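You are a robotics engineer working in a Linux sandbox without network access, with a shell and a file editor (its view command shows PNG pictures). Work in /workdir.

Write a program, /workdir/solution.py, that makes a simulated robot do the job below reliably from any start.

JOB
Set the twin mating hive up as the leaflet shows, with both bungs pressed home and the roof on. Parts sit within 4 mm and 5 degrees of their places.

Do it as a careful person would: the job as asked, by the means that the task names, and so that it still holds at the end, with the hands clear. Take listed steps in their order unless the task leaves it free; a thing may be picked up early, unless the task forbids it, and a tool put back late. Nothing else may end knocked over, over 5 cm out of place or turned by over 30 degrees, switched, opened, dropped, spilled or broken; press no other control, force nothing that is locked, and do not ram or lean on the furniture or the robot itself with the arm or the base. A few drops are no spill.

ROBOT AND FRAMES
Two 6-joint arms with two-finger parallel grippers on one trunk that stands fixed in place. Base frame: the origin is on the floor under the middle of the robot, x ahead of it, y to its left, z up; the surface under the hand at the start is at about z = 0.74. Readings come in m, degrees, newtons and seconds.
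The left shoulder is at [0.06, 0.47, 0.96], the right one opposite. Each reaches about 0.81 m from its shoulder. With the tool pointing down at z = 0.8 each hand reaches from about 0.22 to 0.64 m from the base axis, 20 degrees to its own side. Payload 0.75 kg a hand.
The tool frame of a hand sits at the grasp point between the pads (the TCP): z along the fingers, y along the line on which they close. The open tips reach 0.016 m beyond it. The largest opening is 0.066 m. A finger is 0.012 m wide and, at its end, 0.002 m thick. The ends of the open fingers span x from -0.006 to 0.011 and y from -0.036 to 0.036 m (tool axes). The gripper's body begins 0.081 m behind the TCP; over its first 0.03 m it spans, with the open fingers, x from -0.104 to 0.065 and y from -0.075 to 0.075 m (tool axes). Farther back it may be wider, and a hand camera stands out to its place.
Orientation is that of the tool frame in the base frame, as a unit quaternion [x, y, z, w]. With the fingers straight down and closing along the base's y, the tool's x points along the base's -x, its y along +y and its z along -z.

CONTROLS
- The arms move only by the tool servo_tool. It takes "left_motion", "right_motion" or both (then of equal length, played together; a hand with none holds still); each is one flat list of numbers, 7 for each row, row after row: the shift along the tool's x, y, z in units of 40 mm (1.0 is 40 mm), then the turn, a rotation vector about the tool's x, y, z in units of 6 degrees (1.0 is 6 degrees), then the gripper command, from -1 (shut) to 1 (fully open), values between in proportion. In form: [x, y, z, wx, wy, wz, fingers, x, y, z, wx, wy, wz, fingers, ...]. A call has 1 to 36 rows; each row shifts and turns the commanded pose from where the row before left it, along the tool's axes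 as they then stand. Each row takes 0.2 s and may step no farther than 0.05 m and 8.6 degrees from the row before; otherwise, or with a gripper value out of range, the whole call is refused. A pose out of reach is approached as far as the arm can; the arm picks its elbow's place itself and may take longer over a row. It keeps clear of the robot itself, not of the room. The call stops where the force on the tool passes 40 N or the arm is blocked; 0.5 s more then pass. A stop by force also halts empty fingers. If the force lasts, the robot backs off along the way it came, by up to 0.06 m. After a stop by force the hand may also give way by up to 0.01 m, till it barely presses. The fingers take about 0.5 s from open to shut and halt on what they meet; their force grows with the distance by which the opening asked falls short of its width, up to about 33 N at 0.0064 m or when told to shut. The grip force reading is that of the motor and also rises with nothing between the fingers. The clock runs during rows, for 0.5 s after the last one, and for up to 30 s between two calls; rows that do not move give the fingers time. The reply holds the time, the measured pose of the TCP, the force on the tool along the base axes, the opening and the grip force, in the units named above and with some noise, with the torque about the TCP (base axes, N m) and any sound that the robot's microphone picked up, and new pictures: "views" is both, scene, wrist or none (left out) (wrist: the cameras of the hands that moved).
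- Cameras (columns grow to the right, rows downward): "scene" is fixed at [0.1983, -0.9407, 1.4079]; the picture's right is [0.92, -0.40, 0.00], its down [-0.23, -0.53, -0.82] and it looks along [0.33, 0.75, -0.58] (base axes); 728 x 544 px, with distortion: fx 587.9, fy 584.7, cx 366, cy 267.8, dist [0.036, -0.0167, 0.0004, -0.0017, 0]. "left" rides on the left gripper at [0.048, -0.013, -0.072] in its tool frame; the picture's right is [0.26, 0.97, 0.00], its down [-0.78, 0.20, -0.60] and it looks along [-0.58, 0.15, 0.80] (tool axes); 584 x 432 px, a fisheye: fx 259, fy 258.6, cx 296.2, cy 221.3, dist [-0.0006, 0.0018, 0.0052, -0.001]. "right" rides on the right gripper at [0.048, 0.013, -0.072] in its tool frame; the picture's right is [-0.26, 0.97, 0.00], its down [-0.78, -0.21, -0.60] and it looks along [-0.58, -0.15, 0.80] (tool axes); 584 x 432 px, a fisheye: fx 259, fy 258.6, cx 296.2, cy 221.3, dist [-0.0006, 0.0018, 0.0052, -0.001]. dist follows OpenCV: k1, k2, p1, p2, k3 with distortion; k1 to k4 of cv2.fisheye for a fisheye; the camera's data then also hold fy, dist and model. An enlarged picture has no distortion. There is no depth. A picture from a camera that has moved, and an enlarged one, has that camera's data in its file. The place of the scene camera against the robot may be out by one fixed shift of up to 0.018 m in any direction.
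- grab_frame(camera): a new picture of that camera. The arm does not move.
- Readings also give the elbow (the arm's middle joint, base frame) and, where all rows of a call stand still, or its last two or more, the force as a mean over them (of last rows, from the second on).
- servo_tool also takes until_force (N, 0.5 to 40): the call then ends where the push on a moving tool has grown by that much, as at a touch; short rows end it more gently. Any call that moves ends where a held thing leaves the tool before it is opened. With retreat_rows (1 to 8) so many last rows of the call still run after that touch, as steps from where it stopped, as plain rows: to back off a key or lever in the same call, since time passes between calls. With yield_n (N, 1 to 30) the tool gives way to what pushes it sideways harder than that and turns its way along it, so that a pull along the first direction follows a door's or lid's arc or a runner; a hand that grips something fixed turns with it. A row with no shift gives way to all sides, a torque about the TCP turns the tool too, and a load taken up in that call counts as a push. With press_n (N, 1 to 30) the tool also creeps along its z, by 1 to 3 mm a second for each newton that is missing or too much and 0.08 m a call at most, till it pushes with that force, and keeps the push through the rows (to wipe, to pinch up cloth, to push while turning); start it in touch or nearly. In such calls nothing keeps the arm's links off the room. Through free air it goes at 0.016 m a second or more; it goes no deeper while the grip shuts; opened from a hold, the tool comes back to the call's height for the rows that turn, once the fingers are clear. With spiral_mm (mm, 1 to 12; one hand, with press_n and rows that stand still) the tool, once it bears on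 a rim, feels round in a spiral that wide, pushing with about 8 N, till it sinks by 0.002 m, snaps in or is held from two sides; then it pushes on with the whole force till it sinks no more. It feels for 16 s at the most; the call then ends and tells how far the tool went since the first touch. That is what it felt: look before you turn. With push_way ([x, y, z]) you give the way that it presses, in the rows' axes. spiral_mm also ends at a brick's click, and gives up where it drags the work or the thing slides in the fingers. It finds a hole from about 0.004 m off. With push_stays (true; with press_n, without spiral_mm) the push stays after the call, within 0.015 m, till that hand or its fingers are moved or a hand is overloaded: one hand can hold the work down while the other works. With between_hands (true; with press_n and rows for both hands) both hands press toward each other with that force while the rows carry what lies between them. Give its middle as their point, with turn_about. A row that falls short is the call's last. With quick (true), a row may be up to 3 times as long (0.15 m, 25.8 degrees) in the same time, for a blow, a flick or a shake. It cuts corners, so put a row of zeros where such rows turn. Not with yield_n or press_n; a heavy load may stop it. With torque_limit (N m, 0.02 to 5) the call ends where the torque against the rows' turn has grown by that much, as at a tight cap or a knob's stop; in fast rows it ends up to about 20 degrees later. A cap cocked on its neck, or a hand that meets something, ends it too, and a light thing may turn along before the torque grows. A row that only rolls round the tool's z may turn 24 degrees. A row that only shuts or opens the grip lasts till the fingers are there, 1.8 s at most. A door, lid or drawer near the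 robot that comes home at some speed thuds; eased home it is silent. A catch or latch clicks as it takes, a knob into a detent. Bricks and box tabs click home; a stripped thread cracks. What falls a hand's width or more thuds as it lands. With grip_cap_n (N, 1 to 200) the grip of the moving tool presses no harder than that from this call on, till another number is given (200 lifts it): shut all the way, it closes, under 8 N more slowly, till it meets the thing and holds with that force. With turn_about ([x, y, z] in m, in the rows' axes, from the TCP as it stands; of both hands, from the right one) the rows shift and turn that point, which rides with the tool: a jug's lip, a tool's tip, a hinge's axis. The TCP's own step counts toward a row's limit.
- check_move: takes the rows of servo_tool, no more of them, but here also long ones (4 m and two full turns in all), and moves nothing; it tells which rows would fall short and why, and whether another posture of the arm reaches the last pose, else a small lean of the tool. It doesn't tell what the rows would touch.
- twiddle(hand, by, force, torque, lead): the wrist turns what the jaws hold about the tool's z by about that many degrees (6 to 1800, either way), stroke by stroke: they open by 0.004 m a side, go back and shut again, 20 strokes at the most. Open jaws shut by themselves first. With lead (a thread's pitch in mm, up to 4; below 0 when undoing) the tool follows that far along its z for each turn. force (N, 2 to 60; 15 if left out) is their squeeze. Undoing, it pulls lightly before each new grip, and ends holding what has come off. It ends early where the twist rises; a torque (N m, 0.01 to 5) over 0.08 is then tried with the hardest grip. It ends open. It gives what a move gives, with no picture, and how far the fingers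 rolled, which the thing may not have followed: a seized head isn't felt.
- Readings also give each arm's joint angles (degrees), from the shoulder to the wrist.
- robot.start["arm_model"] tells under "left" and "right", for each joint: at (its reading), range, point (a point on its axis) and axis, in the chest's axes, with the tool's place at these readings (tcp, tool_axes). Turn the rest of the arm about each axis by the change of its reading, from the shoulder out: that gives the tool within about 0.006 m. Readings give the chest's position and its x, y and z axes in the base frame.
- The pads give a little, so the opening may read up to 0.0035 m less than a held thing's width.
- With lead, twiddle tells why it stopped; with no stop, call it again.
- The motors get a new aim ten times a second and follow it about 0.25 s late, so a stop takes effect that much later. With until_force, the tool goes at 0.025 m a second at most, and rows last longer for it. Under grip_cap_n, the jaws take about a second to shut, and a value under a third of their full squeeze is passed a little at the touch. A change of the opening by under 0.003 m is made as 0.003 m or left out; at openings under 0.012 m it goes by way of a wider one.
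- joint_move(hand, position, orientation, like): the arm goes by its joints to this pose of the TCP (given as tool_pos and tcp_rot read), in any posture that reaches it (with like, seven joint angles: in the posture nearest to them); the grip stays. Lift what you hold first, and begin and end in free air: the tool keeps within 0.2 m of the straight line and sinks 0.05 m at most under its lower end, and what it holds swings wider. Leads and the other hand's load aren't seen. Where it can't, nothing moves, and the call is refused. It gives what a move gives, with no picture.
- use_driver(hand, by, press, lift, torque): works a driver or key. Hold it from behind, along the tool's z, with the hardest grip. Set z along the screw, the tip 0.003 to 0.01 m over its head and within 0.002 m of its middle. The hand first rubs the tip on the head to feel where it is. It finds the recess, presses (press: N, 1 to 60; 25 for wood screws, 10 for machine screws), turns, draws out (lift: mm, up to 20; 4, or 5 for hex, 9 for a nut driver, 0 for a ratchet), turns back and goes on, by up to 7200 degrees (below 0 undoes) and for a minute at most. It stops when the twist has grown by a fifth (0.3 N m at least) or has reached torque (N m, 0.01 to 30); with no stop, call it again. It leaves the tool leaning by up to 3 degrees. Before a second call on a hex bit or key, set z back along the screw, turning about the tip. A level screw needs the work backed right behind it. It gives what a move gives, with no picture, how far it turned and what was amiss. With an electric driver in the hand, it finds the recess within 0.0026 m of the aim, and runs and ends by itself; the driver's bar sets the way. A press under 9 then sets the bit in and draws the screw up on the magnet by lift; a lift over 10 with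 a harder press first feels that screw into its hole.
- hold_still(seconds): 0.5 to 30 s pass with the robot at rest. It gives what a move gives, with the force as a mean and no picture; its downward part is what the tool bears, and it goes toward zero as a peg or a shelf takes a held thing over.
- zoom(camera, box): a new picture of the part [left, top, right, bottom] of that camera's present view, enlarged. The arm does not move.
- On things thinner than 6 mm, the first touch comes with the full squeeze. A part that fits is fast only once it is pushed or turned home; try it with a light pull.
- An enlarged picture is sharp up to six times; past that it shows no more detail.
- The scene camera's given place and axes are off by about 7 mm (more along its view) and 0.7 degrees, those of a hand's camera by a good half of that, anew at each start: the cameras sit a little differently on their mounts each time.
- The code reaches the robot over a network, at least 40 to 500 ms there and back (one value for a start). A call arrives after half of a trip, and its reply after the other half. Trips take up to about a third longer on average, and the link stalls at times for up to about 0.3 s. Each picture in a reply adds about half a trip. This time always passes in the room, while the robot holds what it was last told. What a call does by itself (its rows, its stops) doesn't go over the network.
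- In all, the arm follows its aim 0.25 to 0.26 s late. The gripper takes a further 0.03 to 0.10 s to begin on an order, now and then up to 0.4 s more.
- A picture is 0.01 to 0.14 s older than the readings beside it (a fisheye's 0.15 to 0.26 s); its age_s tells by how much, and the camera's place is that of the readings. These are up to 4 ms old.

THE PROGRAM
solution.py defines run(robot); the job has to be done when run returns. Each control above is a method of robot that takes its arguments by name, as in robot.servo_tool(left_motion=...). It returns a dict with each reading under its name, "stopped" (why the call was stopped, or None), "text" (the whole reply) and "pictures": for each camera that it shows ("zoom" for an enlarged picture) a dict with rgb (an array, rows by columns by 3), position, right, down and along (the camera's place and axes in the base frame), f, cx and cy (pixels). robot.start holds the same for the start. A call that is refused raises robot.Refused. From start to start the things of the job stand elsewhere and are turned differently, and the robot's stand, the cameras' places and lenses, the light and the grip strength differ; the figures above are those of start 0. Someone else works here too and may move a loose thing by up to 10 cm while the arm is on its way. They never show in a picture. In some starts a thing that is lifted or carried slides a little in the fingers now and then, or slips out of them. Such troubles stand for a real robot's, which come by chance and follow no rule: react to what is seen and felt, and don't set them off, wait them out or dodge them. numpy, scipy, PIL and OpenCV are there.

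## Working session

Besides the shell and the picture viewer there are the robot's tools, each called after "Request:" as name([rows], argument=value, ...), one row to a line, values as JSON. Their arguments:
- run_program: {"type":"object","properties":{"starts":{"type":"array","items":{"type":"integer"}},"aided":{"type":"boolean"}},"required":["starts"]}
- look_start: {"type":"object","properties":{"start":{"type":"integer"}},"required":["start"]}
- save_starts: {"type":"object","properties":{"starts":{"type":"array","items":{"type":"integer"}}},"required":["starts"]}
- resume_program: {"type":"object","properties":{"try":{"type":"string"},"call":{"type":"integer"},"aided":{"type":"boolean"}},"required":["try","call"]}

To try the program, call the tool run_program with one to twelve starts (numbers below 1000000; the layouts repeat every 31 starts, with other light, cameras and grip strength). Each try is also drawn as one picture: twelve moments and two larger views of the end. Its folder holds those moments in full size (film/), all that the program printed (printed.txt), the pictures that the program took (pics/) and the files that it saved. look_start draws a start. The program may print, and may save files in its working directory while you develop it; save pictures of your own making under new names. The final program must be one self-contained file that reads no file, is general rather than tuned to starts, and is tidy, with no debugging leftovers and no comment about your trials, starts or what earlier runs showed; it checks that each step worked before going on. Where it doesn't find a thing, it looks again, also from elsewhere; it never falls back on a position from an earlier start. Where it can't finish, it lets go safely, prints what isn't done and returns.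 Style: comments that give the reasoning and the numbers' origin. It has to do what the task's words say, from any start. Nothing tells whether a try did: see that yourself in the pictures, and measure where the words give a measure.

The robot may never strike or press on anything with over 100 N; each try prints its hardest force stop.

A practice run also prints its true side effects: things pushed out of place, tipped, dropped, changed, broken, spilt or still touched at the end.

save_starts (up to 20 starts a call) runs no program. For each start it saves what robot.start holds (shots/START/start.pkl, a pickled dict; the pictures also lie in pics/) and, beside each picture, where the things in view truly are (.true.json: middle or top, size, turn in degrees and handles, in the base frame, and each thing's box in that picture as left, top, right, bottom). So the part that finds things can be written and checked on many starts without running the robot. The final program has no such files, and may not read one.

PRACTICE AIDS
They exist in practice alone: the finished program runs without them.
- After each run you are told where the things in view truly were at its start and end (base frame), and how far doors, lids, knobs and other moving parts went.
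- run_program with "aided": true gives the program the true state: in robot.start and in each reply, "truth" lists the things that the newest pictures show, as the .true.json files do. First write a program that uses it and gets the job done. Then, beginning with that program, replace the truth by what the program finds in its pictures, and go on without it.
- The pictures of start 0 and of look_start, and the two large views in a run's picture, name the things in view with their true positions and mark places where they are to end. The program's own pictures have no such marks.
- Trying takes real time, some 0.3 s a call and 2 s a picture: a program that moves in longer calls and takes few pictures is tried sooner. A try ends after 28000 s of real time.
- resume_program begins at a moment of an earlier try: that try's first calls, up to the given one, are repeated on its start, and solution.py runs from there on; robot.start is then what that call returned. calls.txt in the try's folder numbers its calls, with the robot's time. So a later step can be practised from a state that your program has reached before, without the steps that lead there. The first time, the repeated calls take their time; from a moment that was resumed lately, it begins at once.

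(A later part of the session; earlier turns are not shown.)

```bash
cd /workdir && cat src/50_vision.py src/60_world.py
```

```text
# ---------------------------------------------------------------------------------------------
# Seeing.  A thing's edges are drawn into the picture where they are expected; along a line across
# each of them the program looks for the change of colour that the shapes predict there.
# ---------------------------------------------------------------------------------------------

# Each paint's mean brightness, red against green and yellow against blue, all as logarithms and
# relative to the bench: a camera's colour cast drops out of such differences.
TINTS = np.array([
    (0.00, 0.00, 0.00), (0.08, -0.37, -0.15), (0.38, -0.17, 0.05), (-0.20, -0.11, 0.02), (0.06, -0.085, 0.09),
    (-0.15, -0.14, 0.22), (0.30, -0.28, -0.19), (0.30, -0.13, 0.55), (0.25, -0.32, -0.26), (-0.05, -0.32, -0.15),
    (-0.40, -0.29, -0.23), (0.10, -0.29, -0.20), (-0.15, -0.60, -0.80)], np.float32)
TINT_AXES = np.array([(1 / 3, 1 / 3, 1 / 3), (1, -1, 0), (0.5, 0.5, -1)], np.float32)
NO_EDGE = np.log(0.1)       # one edge point in ten fails to show even where the pose is right


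class Picture:
    """An enlarged picture, which is a pinhole view with its camera's own axes."""

    def __init__(self, data, camera):
        self.camera, self.f = camera, data["f"]
        self.middle = np.array([data["cx"], data["cy"]]) - 0.5
        self.rgb = cv2.GaussianBlur(data["rgb"].astype(np.float32), (0, 0), 0.7)
        self.size = np.array(self.rgb.shape[1::-1])

    def project(self, points):
        return self.middle + self.f * points[..., :2] / np.maximum(points[..., 2:], 1e-3)

    def rays(self, pixels):
        return np.concatenate([(pixels - self.middle) / self.f, np.ones_like(pixels[..., :1])], -1)

    def inside(self, pixels, margin=3):
        return ((pixels > margin) & (pixels < self.size - 1 - margin)).all(-1)

    def colours(self, pixels):
        return cv2.remap(self.rgb, pixels.astype(np.float32), None, cv2.INTER_LINEAR, borderMode=cv2.BORDER_REPLICATE)


def tint(rgb):
    return np.log(rgb + 1) @ TINT_AXES.T


def bench_tint(rgb, before, leeway):
    """The bench is the one big red surface: its tint is the commonest one within a leeway of the last known."""
    tints = tint(cv2.resize(rgb.astype(np.float32), (80, 60), interpolation=cv2.INTER_AREA)).reshape(-1, 3)
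    near = tints[np.linalg.norm(tints[:, 1:] - before[1:], axis=1) < leeway]
    if len(near) < 0.04 * len(tints):
        return before
    alike = cdist(near[::10, 1:], near[:, 1:]) < 0.04
    return np.median(near[alike[alike.sum(1).argmax()]], axis=0)


def paint_labels(rgb, bench):
    """Each pixel's likeliest paint.  Every paint is tried at several brightnesses, for a bright one clips."""
    paints = np.repeat([BENCH, GREEN, WOOD, BROWN, CORK, WAX, WHITE, YELLOW, SLATE, DARK, BLUE], 5)
    lights = np.tile([-0.5, -0.25, 0, 0.25, 0.5], len(paints) // 5)
    logs = np.linalg.solve(TINT_AXES, (bench + TINTS[paints] + np.outer(lights, [1, 0, 0])).T).T
    means = tint(np.minimum(np.exp(logs), 254)) - bench
    # The stronger a hue, the more it varies.
    weights = (np.array([0.13, 0.025, 0.02]) + abs(TINTS[paints] - TINTS[OTHER]) * [0, 0.06, 0.12]) ** -2
    terms = np.c_[weights, -2 * weights * means, (weights * means ** 2).sum(1) + (lights / 0.25) ** 2].astype(np.float32)
    labels = np.zeros(rgb.shape[:2], np.uint8)
    for row, tints in enumerate(tint(rgb) - bench.astype(np.float32)):
        misfit = np.c_[tints ** 2, tints, np.ones(len(tints), np.float32)] @ terms.T
        labels[row] = np.where(misfit.min(1) < 25, paints[misfit.argmin(1)], OTHER)
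    return labels


def trace(bodies, view, rays):
    """Depth, body (-1 for the bench), paint and normal where rays from a camera first hit."""
    near = np.maximum(rays @ view[2, :3] / (TABLE_Z - view[2, 3]), 1e-3)
    body, normal = np.full(len(rays), -1), np.tile(UP, (len(rays), 1))
    spots = view[:2, 3] + rays @ view[:2, :3].T / near[:, None]
    paint = np.where(((spots > SURE_BENCH[0]) & (spots < SURE_BENCH[1])).all(1), BENCH, OTHER)
    directions = unit(rays)
    for index, (shape, M) in enumerate(bodies):
        back = inverse(M) @ view
        centre = (shape.centre - back[:3, 3]) @ back[:3, :3]
        beyond = centre @ centre - shape.radius ** 2
        close = np.flatnonzero(directions @ centre > (np.sqrt(beyond) if beyond > 0 else -np.inf))
        if len(close):
            hit, face = shape.cast(back[:3, 3], rays[close] @ back[:3, :3].T)
            first = hit > near[close]
            close, face = close[first], face[first]
            near[close], body[close], paint[close] = hit[first], index, shape.paints[face]
            normal[close] = shape.normals[face] @ M[:3, :3].T
    return 1 / near, body, paint, normal


def density(x, sigma):
    return np.exp(-0.5 * ((x / sigma) ** 2).sum(-1)) / np.prod(np.sqrt(2 * np.pi) * sigma, axis=-1)


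class Outline:
    """The visible edge points of a shape that lies at `seen` in the camera's frame."""

    def __init__(self, picture, shape, seen, view, others, most=450):
        self.picture, self.seen = picture, seen
        points, tangents = apply(seen, shape.points), shape.tangents @ seen[:3, :3].T
        pixels = picture.project(points)
        along = picture.project(points + tangents * MM) - pixels
        # A point every three pixels is enough, and fewer where the thing fills the picture.
        rank = shape.ranks * 3 / np.clip(np.linalg.norm(along, axis=1), 1e-6, 3)
        keep = np.flatnonzero(picture.inside(pixels, 5) & (points[:, 2] > 0.015) & (rank < 1))
        keep = keep[np.argsort(rank[keep])[:5 * most]]
        bodies = [(shape, view @ seen)] + others
        across = unit(along[:, ::-1] * [-1, 1])
        depth = np.maximum(*(trace(bodies, view, picture.rays(pixels[keep] + side * 0.02 * across[keep]))[0]
                             for side in (-1, 1)))
        keep = keep[depth > points[keep, 2] - 0.4 * MM][:2 * most]
        (depth_a, body_a, paint_a, normal_a), (depth_b, body_b, paint_b, normal_b) = (
            trace(bodies, view, picture.rays(pixels[keep] + side * 1.5 * across[keep])) for side in (-1, 1))
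        own_depth, slack = points[keep, 2], 2 * MM + 8 * points[keep, 2] / picture.f
        shows = (paint_a != paint_b) | ((normal_a * normal_b).sum(1) < 0.8) | (abs(depth_a - depth_b) > slack)
        covered = ((body_a != 0) & (depth_a < own_depth - slack)) | ((body_b != 0) & (depth_b < own_depth - slack))
        good = np.flatnonzero(shows & ~covered)[:most]
        keep = keep[good]
        self.paints = np.stack([paint_a[good], paint_b[good]], 1)
        self.pixels, self.across, self.count = pixels[keep], across[keep], len(keep)
        self.pixel_size = points[keep, 2] / picture.f
        # How far each point moves across its edge for a small motion of the thing.
        pull = np.c_[self.across, -(self.across * picture.rays(self.pixels)[:, :2]).sum(1)] / self.pixel_size[:, None]
        pull = pull @ seen[:3, :3]
        self.points = shape.points[keep]
        self.slopes = np.c_[pull, np.cross(self.points, pull)]

    def search(self, reach, kept=6):
        """Finds the likeliest edges on each line: their offsets, and the log odds that they are the thing's."""
        steps = np.arange(-reach - 3, reach + 4.0)
        line = self.pixels[:, None] + self.across[:, None] * steps[:, None]
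        beside = 1.5 * self.across[:, None, ::-1] * [-1, 1]
        rgb = sum(self.picture.colours(line + side * beside) for side in (-1, 0, 1)) / 3
        strength = np.linalg.norm(rgb[:, 3:-1] - rgb[:, 1:-3], axis=2)
        before, at, after = strength[:, :-2], strength[:, 1:-1], strength[:, 2:]
        rows, columns = np.nonzero((at > before) & (at >= after) & (at > 2) & self.picture.inside(line[:, 3:-3]))
        before, at, after = before[rows, columns], at[rows, columns], after[rows, columns]
        change = tint(rgb[rows, columns + 5]) - tint(rgb[rows, columns + 1])
        expected = (TINTS[self.paints[:, 1]] - TINTS[self.paints[:, 0]])[rows]
        # Shading changes brightness much and hue little; so near an edge, blur leaves about 0.7 of a contrast.
        sigma = np.array([0.35, 0.018, 0.025]) + abs(expected) * [0, 0.25, 0.25] + abs(change[:, :1]) * [0.2, 0.04, 0.07]
        sigma[np.maximum(rgb[rows, columns + 5], rgb[rows, columns + 1]).max(1) > 240] += 0, 0.05, 0.07     # clipped
        sigma[(self.paints == OTHER).any(1)[rows]] = 0.4, 0.2, 0.2
        clutter = 0.6 * density(change, np.array([0.04, 0.012, 0.016])) + 0.4 * density(change, np.array([0.35, 0.12, 0.12]))
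        odds, offsets = np.full((2, self.count, 2 * reach + 1), NO_EDGE)
        odds[rows, columns] = np.minimum(np.log(0.1 + density(change - 0.7 * expected, sigma) / (clutter + 0.05)), 3)
        offsets[rows, columns] = columns - reach + 0.5 * (before - after) / (before - 2 * at + after)
        best = np.argsort(-odds, axis=1)[:, :kept]
        self.offsets, self.odds = np.take_along_axis(offsets, best, 1), np.take_along_axis(odds, best, 1)

    def nearest(self, moves, blur):
        """For points moved across their edges (lines by cases): each one's score and edge."""
        scores = self.odds[:, None] - 0.5 * ((self.offsets[:, None] - moves[..., None]) / blur) ** 2
        return np.maximum(scores.max(2), NO_EDGE), np.take_along_axis(self.offsets, scores.argmax(2), 1)

    def share(self):
        """The weight of one point: neighbours on an edge err together, so they count as fewer."""
        return min(0.25, 40 / self.count)

    def climb(self, root, start, tries, rng):
        """The best pose within a prior, from many first guesses at once.

        Poses are in the prior's own units: root turns them into motions.  The outline was drawn at
        start.  Edges attract from far at first and from ever nearer later.
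        """
        slopes = self.slopes @ root
        width = np.sqrt((slopes ** 2).sum(1).mean() + ((slopes @ start) ** 2).mean())
        reach = int(np.clip(3 * width + 2, 4, 130))
        self.search(reach, 4 + reach // 10)
        guesses = np.vstack([start, rng.normal(size=(tries, 6)) * 1.2])
        products = (slopes[:, :, None] * slopes[:, None]).reshape(-1, 36)
        lines, grid = np.arange(self.count)[:, None], np.arange(-reach, reach + 1.0)
        for blur in np.geomspace(max(width / 5, 1), max(width / 25, 0.6), 4):
            table, targets = self.nearest(np.tile(grid, (self.count, 1)), blur)
            for _ in range(3):
                cells = np.clip(np.rint(slopes @ (guesses - start).T).astype(int) + reach, 0, 2 * reach)
                scores = table[lines, cells]
                weights = (1 - np.exp(NO_EDGE - scores)).T * self.share() / blur ** 2
                total = self.share() * scores.sum(0) - 0.5 * (guesses ** 2).sum(1)
                pulls = (weights * (targets[lines, cells].T + slopes @ start)) @ slopes
                guesses = np.linalg.solve((weights @ products).reshape(-1, 6, 6) + np.eye(6), pulls[..., None])[..., 0]
            guesses = guesses[np.argsort(-total)[:max(len(guesses) // 2, 1)]]
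        return guesses[0], np.sqrt(((slopes @ (guesses[0] - start)) ** 2).mean())


class Match:
    """Where a thing is in a picture, given where it was expected (a pose and its covariance)."""

    def __init__(self, picture, shape, seen, cov, view, others, rng, rounds=4, tries=120):
        values, vectors = np.linalg.eigh(cov)
        root = vectors * np.sqrt(np.maximum(values, 1e-14))
        self.seen, self.count, self.support, self.score = seen, 0, 0.0, -np.inf
        self.picture, self.shape, self.view, self.others = picture, shape, view, others
        guess = np.zeros(6)
        for _ in range(rounds):
            outline = Outline(picture, shape, seen @ motion(root @ guess), view, others, 300)
            if outline.count < 12:
                return
            guess, moved = outline.climb(root, guess, tries, rng)
            if moved < 2:
                break
        outline = Outline(picture, shape, seen @ motion(root @ guess), view, others)
        if outline.count < 12:
            return
        outline.search(5, 3)
        slopes, start = outline.slopes @ root, guess
        for blur in (1.0, 0.7, 0.5, 0.5, 0.4, 0.4):
            # The shapes are true to about 0.15 mm, which shows in the closest pictures.
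            noise = np.hypot(blur, 0.15 * MM / outline.pixel_size)
            scores, targets = (a[:, 0] for a in outline.nearest((slopes @ (guess - start))[:, None], noise[:, None, None]))
            weights = (1 - np.exp(NO_EDGE - scores)) * outline.share() / noise ** 2
            guess = np.linalg.solve(slopes.T * weights @ slopes + np.eye(6), (weights * (targets + slopes @ start)) @ slopes)
        # A point supports the pose if its edge lies within what the picture and the shapes can tell.
        leeway = np.hypot(0.5, 0.4 * MM / outline.pixel_size)[:, None, None]
        scores = outline.nearest((slopes @ (guess - start))[:, None], leeway)[0][:, 0]
        self.outline, self.scores = outline, scores
        self.seen, self.count, self.support = outline.seen @ motion(root @ (guess - start)), outline.count, np.mean(scores > -0.5)
        self.score, self.surprise = scores.mean(), np.linalg.norm(guess)
        # What the edges alone say, without the expectation.
        information = outline.slopes.T * weights @ outline.slopes + np.linalg.inv(spread(200, 200))
        self.noise = np.linalg.inv(information)
        self.measured = outline.seen, self.noise @ ((weights * targets) @ outline.slopes)

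    def face_labels(self, bench):
        """The paints that show on the thing's visible face."""
        pixels = self.picture.project(apply(self.seen, self.shape.corners))
        low, high = np.clip([pixels.min(0), pixels.max(0)], 0, self.picture.size - 1)
        grid = np.stack(np.meshgrid(*np.linspace(low, high, 24).T), -1).reshape(-1, 2)
        bodies = [(self.shape, self.view @ self.seen)] + self.others
        grid = grid[trace(bodies, self.view, self.picture.rays(grid))[1] == 0]
        return paint_labels(self.picture.colours(grid[None]), bench)[0] if len(grid) else np.array([OTHER])


# ---------------------------------------------------------------------------------------------
# The world as the program knows it: the robot's readings, the belief, and looking at things.
# ---------------------------------------------------------------------------------------------

# A hand truly lies off its reading by the joints' zero errors, a shift of the arm's foot, a shift
# of the fingers and some sag.  These constants are learnt while looking; here are their spreads.
ARM_CONSTANTS = np.r_[np.array([1.3, 0.8, 1.0, 2.5, 1.3, 1.5]) * DEG, [3.5 * MM] * 3, [0.4 * DEG] * 3,
                      [1.5 * MM] * 3, [0.7 * DEG] * 3]
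ARM_REST = spread(0.9, 0.25)        # what the constants leave unexplained; it changes with the posture
READING_NOISE = spread(0.15, 0.06)
BENCH_GRID = np.stack(np.meshgrid(np.arange(0.15, 1.05, 0.01), np.arange(-0.9, 0.85, 0.01), TABLE_Z, indexing="ij"), -1)[:, :, 0]


def arm_error(angles, hand):
    """How the arm's constants move the tool, in its own axes."""
    J, foot = jacobian(angles, hand), adjoint(inverse(forward(angles, hand)) @ pose(p=shoulder(hand)))
    # Gravity bends the elbow and the wrist by the share of their longest levers that it has.
    return np.hstack([J, foot, np.eye(6)[:, :3], J[:, 2:5] * levers(angles, hand)[2:5] / (0.5, 0.2, 0.2)])


def camera_pose(data):
    axes = np.array([data["right"], data["down"], data["along"]]).T
    return pose(Rotation.from_matrix(axes).as_matrix(), data["position"])


def kind_of(name):
    return name.rstrip(" 0123456789")


class Arm:
    """One arm's latest readings."""

    def __init__(self, hand, reply):
        self.hand = hand
        self.note(reply)

    def note(self, reply):
        self.read = pose(Rotation.from_quat(reply[f"{self.hand}_tcp_rot"]).as_matrix(), reply[f"{self.hand}_tool_pos"])
        self.angles = solve(self.read, self.hand)
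        self.opening = reply[f"{self.hand}_grip_width"]
        self.force = np.array(reply[f"{self.hand}_wrist_force"])


class World(Belief):
    def __init__(self, robot):
        super().__init__()
        self.robot, self.rng = robot, np.random.default_rng(0)
        self.shapes, self.robot_shapes = make_shapes(), make_robot_shapes()
        self.things, self.bench_seen, self.heard = [], np.zeros(BENCH_GRID.shape[:2], bool), ""
        # Each camera has a colour cast of its own, which the bench's tint in its first picture tells.
        self.bench = {camera: bench_tint(data["rgb"], np.array([4.7, 0.31, 0.26]), 0.22)
                      for camera, data in robot.start["pictures"].items()}
        self.lenses = {camera: (data["f"], np.array([data["cx"], data["cy"]]), np.array(data["rgb"].shape[1::-1]))
                       for camera, data in robot.start["pictures"].items()}
        # The cameras' spreads are those that the robot's description gives.
        self.add("scene camera", None, camera_pose(robot.start["pictures"]["scene"]), spread([9, 9, 12], 0.6))
        self.arms = {hand: Arm(hand, robot.start) for hand in HANDS}
        for hand, arm in self.arms.items():
            self.add(f"{hand} constants", None, np.zeros(len(ARM_CONSTANTS)), np.diag(ARM_CONSTANTS ** 2))
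            self.add(hand, None, arm.read, np.zeros((6, 6)))
            self.follow(hand, arm.read, arm.angles, 0)
            mount = inverse(arm.read) @ camera_pose(robot.start["pictures"][hand])
            self.add(f"{hand} camera", hand, mount, spread([2.8, 2.8, 3.8], 0.3))
            self.set_fingers(hand)

    def follow(self, hand, read_before, angles_before, kept):
        """Moves a hand's node to its new reading; only the share `kept` of its unexplained error stays."""
        arm, node, constants = self.arms[hand], self.nodes[hand], self.nodes[f"{hand} constants"]
        change = arm_error(arm.angles, hand) - kept * arm_error(angles_before, hand)
        node.local = arm.read @ motion(kept * difference(read_before, node.local) + change @ constants.local)
        H = np.zeros((6, len(self.cov)))
        H[:, node.index], H[:, constants.index] = kept * np.eye(6), change
        self.carry(hand, H)
        self.loosen(hand, (1 - kept ** 2) * ARM_REST + READING_NOISE)

    def set_fingers(self, hand):
        for side in (-1, 1):
            self.add(f"{hand} finger {side + 1}", hand, shift(y=side * self.arms[hand].opening / 2),
                     spread([0.1, 0.2, 0.1], 0.1), self.robot_shapes[side])

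    def note(self, reply):
        """Takes in the readings of a reply."""
        self.heard += str(reply.get("heard", ""))
        for hand, arm in self.arms.items():
            read, angles = arm.read, arm.angles
            arm.note(reply)
            if not np.array_equal(read, arm.read):
                self.follow(hand, read, angles, np.exp(-np.linalg.norm(arm.angles - angles) / (50 * DEG)))
            self.set_fingers(hand)

    def reading_for(self, hand, tool):
        """What the hand has to read for it to truly lie at a pose."""
        arm, constants = self.arms[hand], self.nodes[f"{hand} constants"].local
        error = difference(arm.read, self.pose(hand))
        angles = solve(tool @ inverse(motion(error)), hand)
        error += (arm_error(angles, hand) - arm_error(arm.angles, hand)) @ constants
        return tool @ inverse(motion(error))

    def bodies(self, without=None):
        """Everything that can hide something in a picture."""
        found = [(node.shape, self.pose(name)) for name, node in self.nodes.items() if node.shape and name != without]
        for hand, arm in self.arms.items():
            frames = links(arm.angles, hand)
            found += [(self.robot_shapes["palm"], self.pose(hand)), (self.robot_shapes["forearm"], frames[3]),
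                      (self.robot_shapes["upper arm"], frames[1])]
        return found

    def bench_span(self, *more):
        """The corners of the rectangle round all that was seen of the bench."""
        spots = np.vstack([BENCH_GRID[self.bench_seen][:, :2], *more])
        return np.array([spots.min(0), spots.max(0)])

    def corners(self, *names):
        return np.vstack([apply(self.pose(name), self.nodes[name].shape.corners) for name in names])

    def middle(self, name):
        return apply(self.pose(name), self.nodes[name].shape.centre)

    def footprint(self, name):
        return footprint(apply(self.pose(name), self.nodes[name].shape.hull))

    def could_lie(self, shape, M):
        """A thing lies steady on the bench or else touches another, and it never lies within one."""
        others = [(self.nodes[name].shape, inverse(self.pose(name)) @ M) for name in self.things]
        if any(np.mean(other.distance(apply(seen, shape.samples)) < -2 * MM) > 0.15 for other, seen in others):
            return False
        steady = abs(apply(M, shape.hull)[:, 2].min() - TABLE_Z) < 0.01 and (shape.rests[:, 2] @ M[2, :3]).max() > np.cos(12 * DEG)
        return steady or any(other.distance(apply(seen, shape.probes)).min() < 8 * MM for other, seen in others)

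    def shoot(self, camera, points=None, margin=0.015):
        """An enlarged picture that holds these points, or the whole view."""
        f, middle, size = self.lenses[camera]
        low, high = (np.zeros(2), size) if camera == "scene" else (middle - 0.72 * f, middle + 0.72 * f)
        if points is not None:
            seen = apply(inverse(self.pose(f"{camera} camera")), points)
            off_axis = np.linalg.norm(seen[:, :2], axis=1, keepdims=True)
            angle = np.arctan2(off_axis, seen[:, 2:])
            # The scene camera is nearly a pinhole; a fisheye's radius grows with the angle itself.
            pixels = middle + f * unit(seen[:, :2]) * (np.tan(np.minimum(angle, 1.3)) if camera == "scene"
                                                       else np.minimum(angle, 0.75))
            room = f * margin / np.median(np.linalg.norm(seen, axis=1))
            low, high = pixels.min(0) - room, pixels.max(0) + room
            half = np.minimum(np.maximum((high - low) / 2, size / 12), size / 2)     # sharp up to six times
            centre = np.clip((low + high) / 2, half, size - half)
            low, high = centre - half, centre + half
        box = [int(value) for value in np.rint(np.r_[low, high])]
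        picture = Picture(self.robot.zoom(camera=camera, box=box)["pictures"]["zoom"], camera)
        self.bench[camera] = bench_tint(picture.rgb, self.bench[camera], 0.06)
        return picture

    def match(self, picture, name, extra=0):
        seen, H = self.relative(name, f"{picture.camera} camera")
        return Match(picture, self.nodes[name].shape, seen, H @ self.cov @ H.T + extra,
                     self.pose(f"{picture.camera} camera"), self.bodies(name), self.rng)

    def absorb(self, name, match, roughness=0):
        """A match is never better than a quarter of a pixel, nor than the shapes themselves."""
        seen, H = self.relative(name, f"{match.picture.camera} camera")
        blur = np.hypot(0.1 * MM, 0.25 * np.median(match.outline.pixel_size))
        surprise = difference(seen, match.measured[0]) + match.measured[1]
        noise = match.noise + spread(blur / MM, 0.1) + roughness
        # Its distance comes from its size in the picture, so a small thing far away is unsure in depth.
        noise[:3, :3] += np.outer(*[inverse(seen)[:3, 3] * 0.15 * MM / match.shape.radius] * 2)
        # A measurement far off all expectation is more likely a little wrong than the belief is.
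        oddness = surprise @ np.linalg.solve(H @ self.cov @ H.T + noise, surprise)
        self.update(H, surprise, noise * max(1, oddness / 15) ** 2)
```

```bash
cd /workdir && cat src/80_handling.py
```

```text
# ---------------------------------------------------------------------------------------------
# Taking hold of things, putting them aside, and passing them from hand to hand.  Ways to do so
# are compared by a cost; an easy hold costs about 2.
# ---------------------------------------------------------------------------------------------

BACK_OFF = 0.05             # a hand comes and goes this far along its fingers
LINE_UP = 9 * MM            # the height of a hand is good to about 5 mm
SQUEEZE = 0.005             # the opening may read 3.5 mm less than a held thing's width, known to 1.5 mm
REGRASP, IN_THE_WAY = 16, 25        # putting a thing down to take it anew; putting another aside first
NO_ROOM = 60                        # taking a thing for which the hand reaches no free spot

Plan = collections.namedtuple("Plan", "cost hand name grip tool width")


def leaning(rng, count):
    """Random attitudes of a hand that points down, leaning towards its camera or away from it."""
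    return pose(turn(2, rng.uniform(-np.pi, np.pi, count)) @ turn(1, np.pi - rng.uniform(0, 62 * DEG, count))
                @ turn(2, rng.choice((0, np.pi), count) + rng.normal(size=count) * 12 * DEG))


class Handler(Seeker):
    def __init__(self, robot):
        super().__init__(robot)
        self.grips = {kind: Grips(kind, self.shapes[kind], self.robot_shapes) for kind in PINCHES}
        self.tried, self.keep_clear, self.misses = [], [], collections.Counter()

    # ---- rating holds ----

    def loose(self, *without):
        """The things that could be put aside."""
        return [name for name in self.around(*without) if kind_of(name) in RESTS and name not in self.seated]

    def reach_cost(self, hand, *tools, leeway=0.0):
        """The strain of passing through several stacks of tool poses, one after the other."""
        angles = np.array([solve(stack, hand) for stack in tools])
        swing = abs(angles - angles[0]).max((0, -1))
        return strain(angles, leeway).max(0) + np.where(swing < 60 * DEG, (swing / (40 * DEG)) ** 2, np.inf)

    def rooms_for(self, tools, opening, names):
        """The hand's least clearances from the bench and from some things, on its way to these poses."""
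        probes, solids = self.hand_probes(opening), self.solids(names)
        return np.min([clearances(tools @ shift(z=-back), probes, solids) for back in (0, 0.02, BACK_OFF)], axis=0)

    def opening_for(self, tool, width, names, leeways):
        """The fingers open as far as leaves equal room inside and outside of them."""
        openings = np.minimum(width + np.array(leeways) * MM, FULL_OPENING)
        return max(openings, key=lambda opening: min(self.rooms_for(tool, opening, names).min(), (opening - width) / 2))

    def rate(self, hand, tools, openings, lift, names, loose=(), leeway=0.0):
        """The cost of each tool pose among some things, and of the straight way up from there."""
        cost = self.reach_cost(hand, tools, shift(z=lift) @ tools, tools @ shift(z=-BACK_OFF), leeway=leeway)
        openings, movable = np.broadcast_to(openings, cost.shape), np.array([[name in loose] for name in ("bench", *names, "mount")])
        for opening in np.unique(openings[np.isfinite(cost)]):
            some = np.flatnonzero(np.isfinite(cost) & (openings == opening))
            rooms = self.rooms_for(tools[some], opening, names)
            cost[some] += np.where(rooms > np.where(movable, MM, -2 * MM), (np.maximum(6 * MM - rooms, 0) / (4 * MM)) ** 2,
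                                   np.where(movable, IN_THE_WAY, np.inf)).sum(0)
        # The hand's camera sees most from above.
        return cost + 0.5 * (1 - tools[:, 2, 0]) + 0.7 * (1 + tools[:, 2, 2])

    def lift_for(self, name):
        """How far a thing has to rise to be free of all round it."""
        lifts = np.array([0.025, 0.04, 0.06, 0.08, 0.1, 0.12])
        probes = self.load_probes(name, np.eye(4))
        room = clearance(pose(p=np.outer(lifts, UP)) @ self.pose(name), probes, self.solids(self.around(name)))
        return lifts[np.argmax(room > min(0.012, room.max() - MM))]

    def plan_taking(self, name, values=None, loose=()):
        """The best way to take a thing; values tell for each hand what each hold costs from then on."""
        grips, M, lift, plans = self.grips[kind_of(name)], self.pose(name), self.lift_for(name), []
        for hand in HANDS:
            cost = grips.costs + (0 if values is None else values[hand])
            some = np.flatnonzero(np.isfinite(cost))
            cost[some] += self.rate(hand, M @ grips.tools[some], grips.widths[some] + 0.01, lift, self.around(name), loose)
            # A hold that was used on this thing before has not done the job.
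            for plan in self.tried:
                if (plan.hand, plan.name) == (hand, name):
                    distance, angle = gap(plan.tool, grips.tools)
                    cost += 3 * np.exp(-distance / 0.03 - angle / (30 * DEG))
            best = np.argmin(cost)
            plans.append(Plan(cost[best], hand, name, best, grips.tools[best], grips.widths[best]))
        return min(plans, key=lambda plan: plan.cost)

    def in_the_way(self, tool, opening, loose):
        """The loose things that a hand would touch on its way to a pose; that way is noted to be kept clear."""
        points = apply(np.array([tool, tool @ shift(z=-BACK_OFF)]), self.hand_probes(opening)[:, :3]).reshape(-1, 3)
        blockers = [name for name, room in zip(loose, self.rooms_for(tool, opening, loose)[1:]) if room <= MM]
        if blockers:
            self.keep_clear.append(footprint(points[points[:, 2] < points[:, 2].min() + 0.09]))
        return blockers

    def pick_up(self, plan, pinned=()):
        """Takes a thing as planned, or else the first thing that has to be put aside for that."""
        if not np.isfinite(plan.cost):
            return self.draw_out(plan.name)
        pinned = (*pinned, plan.name)
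        blockers = self.in_the_way(self.pose(plan.name) @ plan.tool, plan.width + 0.01, self.loose(*pinned))
        if blockers and plan.cost >= IN_THE_WAY:
            self.pick_up_any(blockers, pinned)
        else:
            self.take(plan)

    def pick_up_any(self, names, pinned=()):
        self.pick_up(min((self.plan_clearing(name, pinned) for name in names), key=lambda plan: plan.cost), pinned)

    # ---- one hand ----

    def inspect(self, hand, name, *more):
        """Looks through the hand's camera at a thing, and at others if they show."""
        seen = self.look(hand, [*more, name])
        if seen.get("hive") is False and self.look("scene", ["hive"], self.corners("hive"))["hive"]:
            seen["hive"] = None
        self.miss_none(seen)
        return seen

    def miss_none(self, seen):
        gone = [name for name in seen if seen[name] is False and name not in FIXTURES]
        for name in set(gone) & set(self.around()):
            self.lose(name)
        if gone:
            raise Trouble(f"the {gone[0]} is not where it was")

    def neighbours(self, name):
        """What may have been moved into the way, or helps to tell where the hand is."""
        return [other for other in self.unseated()
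                if other != name and ground_gap(self.footprint(name), self.footprint(other)) < 0.1]

    def reach_for(self, hand, name, tool, width):
        """Brings the open fingers round a thing, correcting by what the hand's camera shows."""
        self.set_opening(hand, self.opening_for(self.pose(name) @ tool, width, self.around(name), (26, 20, 15, 10)))
        self.travel(hand, self.pose(name) @ tool @ shift(z=-BACK_OFF))
        before = self.pose(name)
        self.inspect(hand, name, *self.neighbours(name))
        if gap(before @ tool, self.pose(name) @ tool)[0] > 0.02:
            raise Trouble(f"the {name} has moved")
        self.glide(hand, self.pose(name) @ tool @ shift(z=-0.02))
        self.inspect(hand, name)
        self.miss_none({name: name not in self.unconfirmed})
        self.settle(hand, self.pose(name) @ tool @ shift(z=-0.02), 2 * MM)
        self.glide(hand, self.pose(name) @ tool, CREEP)
        if np.linalg.norm(self.miss(hand, self.pose(name) @ tool)[0]) > 0.012:
            raise Trouble(f"the {hand} hand does not get round the {name}")
        self.settle(hand, self.pose(name) @ tool, 1.8 * MM, CREEP, tries=3, height=2 * MM)

    def grip(self, hand, name, grip):
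        """Shuts the fingers on a thing; it then lies centred between them and flat against their pads."""
        arm, grips = self.arms[hand], self.grips[kind_of(name)]
        tool, width = grips.tools[grip], grips.widths[grip]
        self.set_opening(hand, 0)
        if not max(width - SQUEEZE, MM) < arm.opening < width + 3 * MM:
            raise Trouble(f"the {hand} hand missed the {name}")
        about = pose(p=PINCH)
        off = difference(about, inverse(self.pose(hand)) @ self.pose(name) @ tool @ about) * [1, 0, 1, 0, 1, 0]
        held = about @ motion(off) @ inverse(about) @ inverse(tool)
        own = adjoint(inverse(held) @ about)
        self.add(name, hand, held, own @ spread([1.5, 0.5, 1.5], [2, 2.5, 2]) @ own.T, self.nodes[name].shape)
        self.nodes[name].play = own @ spread([3, 0.3, 3], [1.5, 5, 1.5]) @ own.T
        arm.load, arm.width, arm.attempts = name, width, 0

    def take(self, plan):
        hand, lift = plan.hand, self.lift_for(plan.name)
        self.tried.append(plan)
        self.rest(OTHER_HAND[hand])
        self.reach_for(hand, plan.name, plan.tool, plan.width)
        try:
            self.grip(hand, plan.name, plan.grip)
        except Trouble:
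            # The thing is sought anew; if that does not help, it is being seen wrongly.
            self.misses[plan.name] += 1
            self.lose(plan.name, mistaken=self.misses[plan.name] % 2 == 0)
            raise
        self.nudge(hand, lift * UP)
        self.check_load(hand)

    def holds(self, hand):
        arm = self.arms[hand]
        return arm.opening > max(arm.width - SQUEEZE, MM)

    def check_load(self, hand):
        if not self.holds(hand):
            raise Trouble(f"the {self.arms[hand].load} slipped out of the {hand} hand")
        self.inspect(hand, self.arms[hand].load)

    def withdraw(self, hand, opening):
        """Opens the fingers and draws them back along themselves."""
        self.set_opening(hand, opening)
        self.glide(hand, self.pose(hand) @ shift(z=-0.02), CREEP)
        self.glide(hand, self.pose(hand) @ shift(z=0.02 - BACK_OFF), afresh=True)
        self.anchor(hand)

    def let_go(self, hand, parent=None, leeways=(16, 12, 8, 5)):
        arm = self.arms[hand]
        name, arm.load = arm.load, None
        self.attach(name, parent)
        self.loosen(name, spread(1.5, 1.5))
        self.nodes[name].play = FREE_PLAY
        self.level(name)
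        self.withdraw(hand, self.opening_for(self.pose(hand), arm.width, self.around(name), leeways))

    # ---- with a fingertip ----

    def touch_down(self, hand, name, tool):
        """Sets the shut fingers down on a thing, at a pose in its frame."""
        self.rest(OTHER_HAND[hand])
        self.set_opening(hand, 0)
        self.travel(hand, shift(z=0.025) @ self.pose(name) @ tool)
        self.inspect(hand, name)
        self.settle(hand, shift(z=LINE_UP) @ self.pose(name) @ tool, 2 * MM, point=FINGERTIP)
        self.glide(hand, self.pose(name) @ tool, CREEP, FINGERTIP)
        self.press(hand, 2, rows=10)

    def stroke_starts(self, name, ways):
        """Where a fingertip may begin to draw a thing each of some ways, and the costs: on its top, or behind it as a rake."""
        rng, shape, M, eye = self.rng, self.nodes[name].shape, self.pose(name), self.middle(name) + UP
        behind = (shape.radius + 0.03) * rng.uniform(size=(len(ways), 1)) ** 2 - 5 * MM
        aside = rng.normal(size=(len(ways), 1)) * shape.radius / 3
        rays = aside * np.cross(UP, ways) - behind * ways - UP
        nearness, faces = shape.cast(apply(inverse(M), eye), rays @ M[:3, :3])
        spots = eye + rays / np.where(nearness > 0, nearness, 1 / (eye[2] - TABLE_Z))[:, None]
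        # Borne on from above, the thing stays upright while the finger's push, with friction, points well inside its foot.
        hull = apply(M, shape.hull)
        foot = footprint(hull[hull[:, 2] < hull[:, 2].min() + 3 * MM])
        aims = np.stack([spots, spots + (spots[:, 2:] - hull[:, 2].min()) * ways], 1)
        tipping = np.maximum(0.01 + ground_gap(foot, footprint(aims[:, :, None])).max(1), 0) / MM
        on_top = np.where(shape.normals[faces] @ M[2, :3] > 0.8, tipping + rng.uniform(0, 6), np.inf)
        # A rake has to come down behind the thing, and to meet it near its middle.
        raking = np.where(ground_gap(self.footprint(name), footprint(spots[:, None])) > 0, (4 * aside[:, 0] / shape.radius) ** 2, np.inf)
        return spots, np.where(nearness > 0, on_top, raking)

    def draw_out(self, name):
        """Draws a thing that no hand can take over the bench by a fingertip: nearer, and into the open."""
        others, pulls, plans = self.around(name), 0.08 * COMPASS, []
        swept = np.maximum(self.footprint(name) + pulls @ COMPASS.T, self.footprint(name))
        rooms = np.min([self.bench_gap(swept)] + [ground_gap(swept, self.footprint(other)) for other in others], axis=0)
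        for hand in HANDS:
            far = np.linalg.norm((self.middle(name) + pulls - shoulder(hand))[:, :2], axis=1)
            worth = np.clip(0.02 - rooms, 0, 0.04) / 0.005 + far / 0.01
            ways = self.rng.choice(np.argsort(worth)[:len(pulls) // 4], 20000)
            spots, cost = self.stroke_starts(name, COMPASS[ways])
            tools = pose(p=spots + 7 * MM * UP) @ leaning(self.rng, len(spots)) @ pose(p=-FINGERTIP)
            cost += worth[ways] + self.rate(hand, tools, 0, 0.02, self.around(), [name])
            best = np.argsort(cost)[:200]
            tools, some = tools[best], pulls[ways[best]]
            cost = cost[best] + sum(self.rate(hand, pose(p=share * some) @ tools, 0, 0.02, others) for share in (0.5, 1))
            plans.append((cost.min(), hand, tools[np.argmin(cost)], some[np.argmin(cost)]))
        cost, hand, tool, pull = min(plans, key=lambda plan: plan[0])
        if not np.isfinite(cost):
            raise Trouble(f"no hand can get at the {name}")
        self.touch_down(hand, name, inverse(self.pose(name)) @ tool)
        self.press(hand, 2, sway=np.outer(np.linspace(0, 1, 20), pull))
        self.nudge(hand, 0.05 * UP)
        self.set_opening(hand, FULL_OPENING)
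        self.lose(name)
        self.discover(hand)

    # ---- putting things down ----

    def bench_gap(self, prints):
        """How far footprints stay inside the bench's edges."""
        low, high = self.bench_span()
        return (np.r_[high, -low] - prints[..., ::len(COMPASS) // 4]).min(-1)

    def free_spots(self, name, count=9000):
        """Poses at which a thing can be left, and their costs."""
        kind, shape, rng = kind_of(name), self.nodes[name].shape, self.rng
        others, cells = self.around(name), BENCH_GRID[self.bench_seen]
        zones = np.array([self.footprint(other) for other in others] + [zone - 0.008 for zone in self.keep_clear])
        room = ground_gap(footprint(cells[:, None])[:, None], zones).min(1)
        reach = np.min([np.linalg.norm((cells - shoulder(hand))[:, :2], axis=1) for hand in HANDS], axis=0)
        cells = cells[(room > np.sort(shape.high - shape.low)[1] / 2) & (reach < 0.68)]
        R = turn(2, rng.uniform(-np.pi, np.pi, count)) @ turn(0, rng.choice(RESTS.get(kind, (-90, 90)), count) * DEG)
        spots = lying(shape, R, *(rng.choice(cells, count) - R @ shape.centre).T[:2]) if len(cells) else np.zeros((0, 4, 4))
        prints = footprint(apply(spots, shape.hull))
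        gaps = np.min([self.bench_gap(prints) + 0.015] + [ground_gap(prints, zone) for zone in zones], axis=0)
        cells = np.rint((apply(spots, shape.samples)[..., :2] - BENCH_GRID[0, 0, :2]) / 0.01).astype(int)
        bare = self.bench_seen[tuple(np.clip(cells, 0, np.array(self.bench_seen.shape) - 1).T)].mean(0)
        good = (gaps > 0.012) & (bare > 0.7)
        spots, costs = spots[good], (np.maximum(0.05 - gaps[good], 0) / 0.016) ** 2
        # One cover also lies well on the battens of the other.
        for other in self.loose(name):
            if kind == kind_of(other) == "cover" and self.pose(other)[2, 3] < TABLE_Z + 3 * MM:
                stacked = self.pose(other) @ standing(0, 0, shape.high[2], np.arange(24) * 15 * DEG)
                prints = footprint(apply(stacked, shape.hull))
                gaps = np.min([ground_gap(prints, zone) for zone in np.delete(zones, others.index(other), 0)], axis=0)
                spots, costs = np.vstack([spots, stacked[gaps > 0.005]]), np.r_[costs, np.full(np.sum(gaps > 0.005), 5.0)]
        return spots, costs + np.linalg.norm(spots[:, :2, 3] - self.pose(name)[:2, 3], axis=1) / 0.2

    def plan_clearing(self, name, pinned=()):
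        """The best way to take a thing that is only to be put aside."""
        grips, (spots, costs) = self.grips[kind_of(name)], self.free_spots(name)
        some = self.rng.permutation(len(spots))[:300]
        poses = spots[some, None] @ grips.tools
        return self.plan_taking(name, {hand: (strain(solve(poses, hand)) + costs[some, None]).min(0, initial=NO_ROOM)
                                       for hand in HANDS}, self.loose(name, *pinned))

    def choose_spot(self, hand, values):
        """The free spot within the hand's reach from which the thing is best taken again."""
        name = self.arms[hand].load
        grips, (spots, costs) = self.grips[kind_of(name)], self.free_spots(name)
        # A thing that was taken from a higher place may have to drop the last bit, as the hand meets the bench first.
        held, opening = inverse(self.nodes[name].local), self.arms[hand].width + 0.01
        drops = np.clip(-clearance(spots @ held, self.hand_probes(opening), []), 0, 0.025)
        spots[:, 2, 3] += drops
        costs += drops / (3 * MM) + self.rate(hand, spots @ held, opening, 0.04, self.around())
        order = np.argsort(costs)[:min(400, np.isfinite(costs).sum())]
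        spots, costs = spots[order], costs[order]
        if not len(spots):
            raise Trouble(f"there is no room to put the {name} down")
        # First by the arms' reach alone, then exactly for the best few.
        later = np.full(len(spots), 100.0)
        for tilt, taker in itertools.product(np.unique(spots[:, 2, 1].round(1)), HANDS):
            some = np.flatnonzero(spots[:, 2, 1].round(1) == tilt)
            value = grips.costs + (0 if values is None else values[taker])
            holds = np.flatnonzero(grips.off_bench(spots[some[0]]) & np.isfinite(value))
            holds = holds[np.argsort(value[holds] + self.rng.uniform(0, 4, len(holds)))[:120]]
            cost = strain(solve(spots[some, None] @ grips.tools[holds], taker)) + value[holds]
            later[some] = np.minimum(later[some], cost.min(1, initial=np.inf))

        def total(index):
            with self.imagining({name: spots[index]}):
                return costs[index] + min(self.plan_taking(name, values).cost, 100)

        return spots[min(np.argsort(costs + later)[:5], key=total)]

    def put_down(self, hand, values=None):
        name = self.arms[hand].load
        spot = self.choose_spot(hand, values)

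        def aim(height):
            return shift(z=height) @ spot @ inverse(self.nodes[name].local)

        self.rest(OTHER_HAND[hand])
        self.travel(hand, aim(0.04))
        self.inspect(hand, name, *self.neighbours(name))
        self.glide(hand, aim(0.012))
        self.settle(hand, aim(0.012), 4 * MM, tries=2)
        self.glide(hand, aim(0.002), CREEP)
        self.press(hand, 2)
        self.let_go(hand)
        self.inspect(hand, name)

    def put_down_blind(self, hand):
        """Puts down a thing of which it is not known how it lies in the fingers."""
        name = self.arms[hand].load
        tool = self.choose_spot(hand, None) @ inverse(self.nodes[name].local)
        self.travel(hand, shift(z=self.nodes[name].shape.radius) @ tool)
        self.press(hand, 2, rows=30)
        self.let_go(hand, leeways=(30,))
        self.lose(name)

    # ---- two hands ----

    def meeting(self, giver, held, tool):
        """Where in the air a thing is best passed on, and the cost; held and tool are the two holds."""
        count, taker = 4000, OTHER_HAND[giver]
        places = self.rng.uniform((0.26, -0.16, 0.98), (0.42, 0.16, 1.08), (count, 3))
        given = pose(Rotation.random(count, self.rng).as_matrix(), places)
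        M = given @ inverse(held)
        tools = {giver: given, taker: M @ tool}
        cost = sum(self.reach_cost(hand, stack, stack @ shift(z=-BACK_OFF)) + abs(solve(stack, hand)[:, 3:]).sum(1) / 6
                   for hand, stack in tools.items())
        # Each wrist stays on its own side and over the thing, and the thing hangs as upright as it can.
        left, right = (apply(tools[hand], -HAND_LENGTH * UP) for hand in HANDS)
        cost += 1 - M[:, 2, 2] + np.where((left[:, 1] - right[:, 1] > 0.24) & (np.minimum(left, right)[:, 2] > 0.98), 0, np.inf)
        return M[np.argmin(cost)], cost.min()

    def passing_costs(self, giver, values):
        """The cost of handing a thing over, for each hold of the taker's."""
        arm = self.arms[giver]
        grips, held = self.grips[kind_of(arm.load)], inverse(self.nodes[arm.load].local)
        return values[OTHER_HAND[giver]] + grips.costs + passing_cost(grips.beside(held[None], np.array([arm.width]))[0])

    def pass_on(self, giver, costs):
        taker, arm = OTHER_HAND[giver], self.arms[giver]
        name = arm.load
        grips, held = self.grips[kind_of(name)], inverse(self.nodes[name].local)
        plans = [(*self.meeting(giver, held, grips.tools[grip]), grip) for grip in np.argsort(costs)[:25]]
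        M, cost, grip = min(plans, key=lambda plan: plan[1] + costs[plan[2]])
        if not np.isfinite(cost + costs[grip]):
            raise Trouble(f"the {name} cannot be handed over")
        self.rest(taker)
        self.travel(giver, M @ held)
        self.check_load(giver)
        self.reach_for(taker, name, grips.tools[grip], grips.widths[grip])
        self.grip(taker, name, grip)
        arm.load = None
        self.withdraw(giver, arm.width + 0.016)
        self.check_load(taker)
        self.rest(giver)
```

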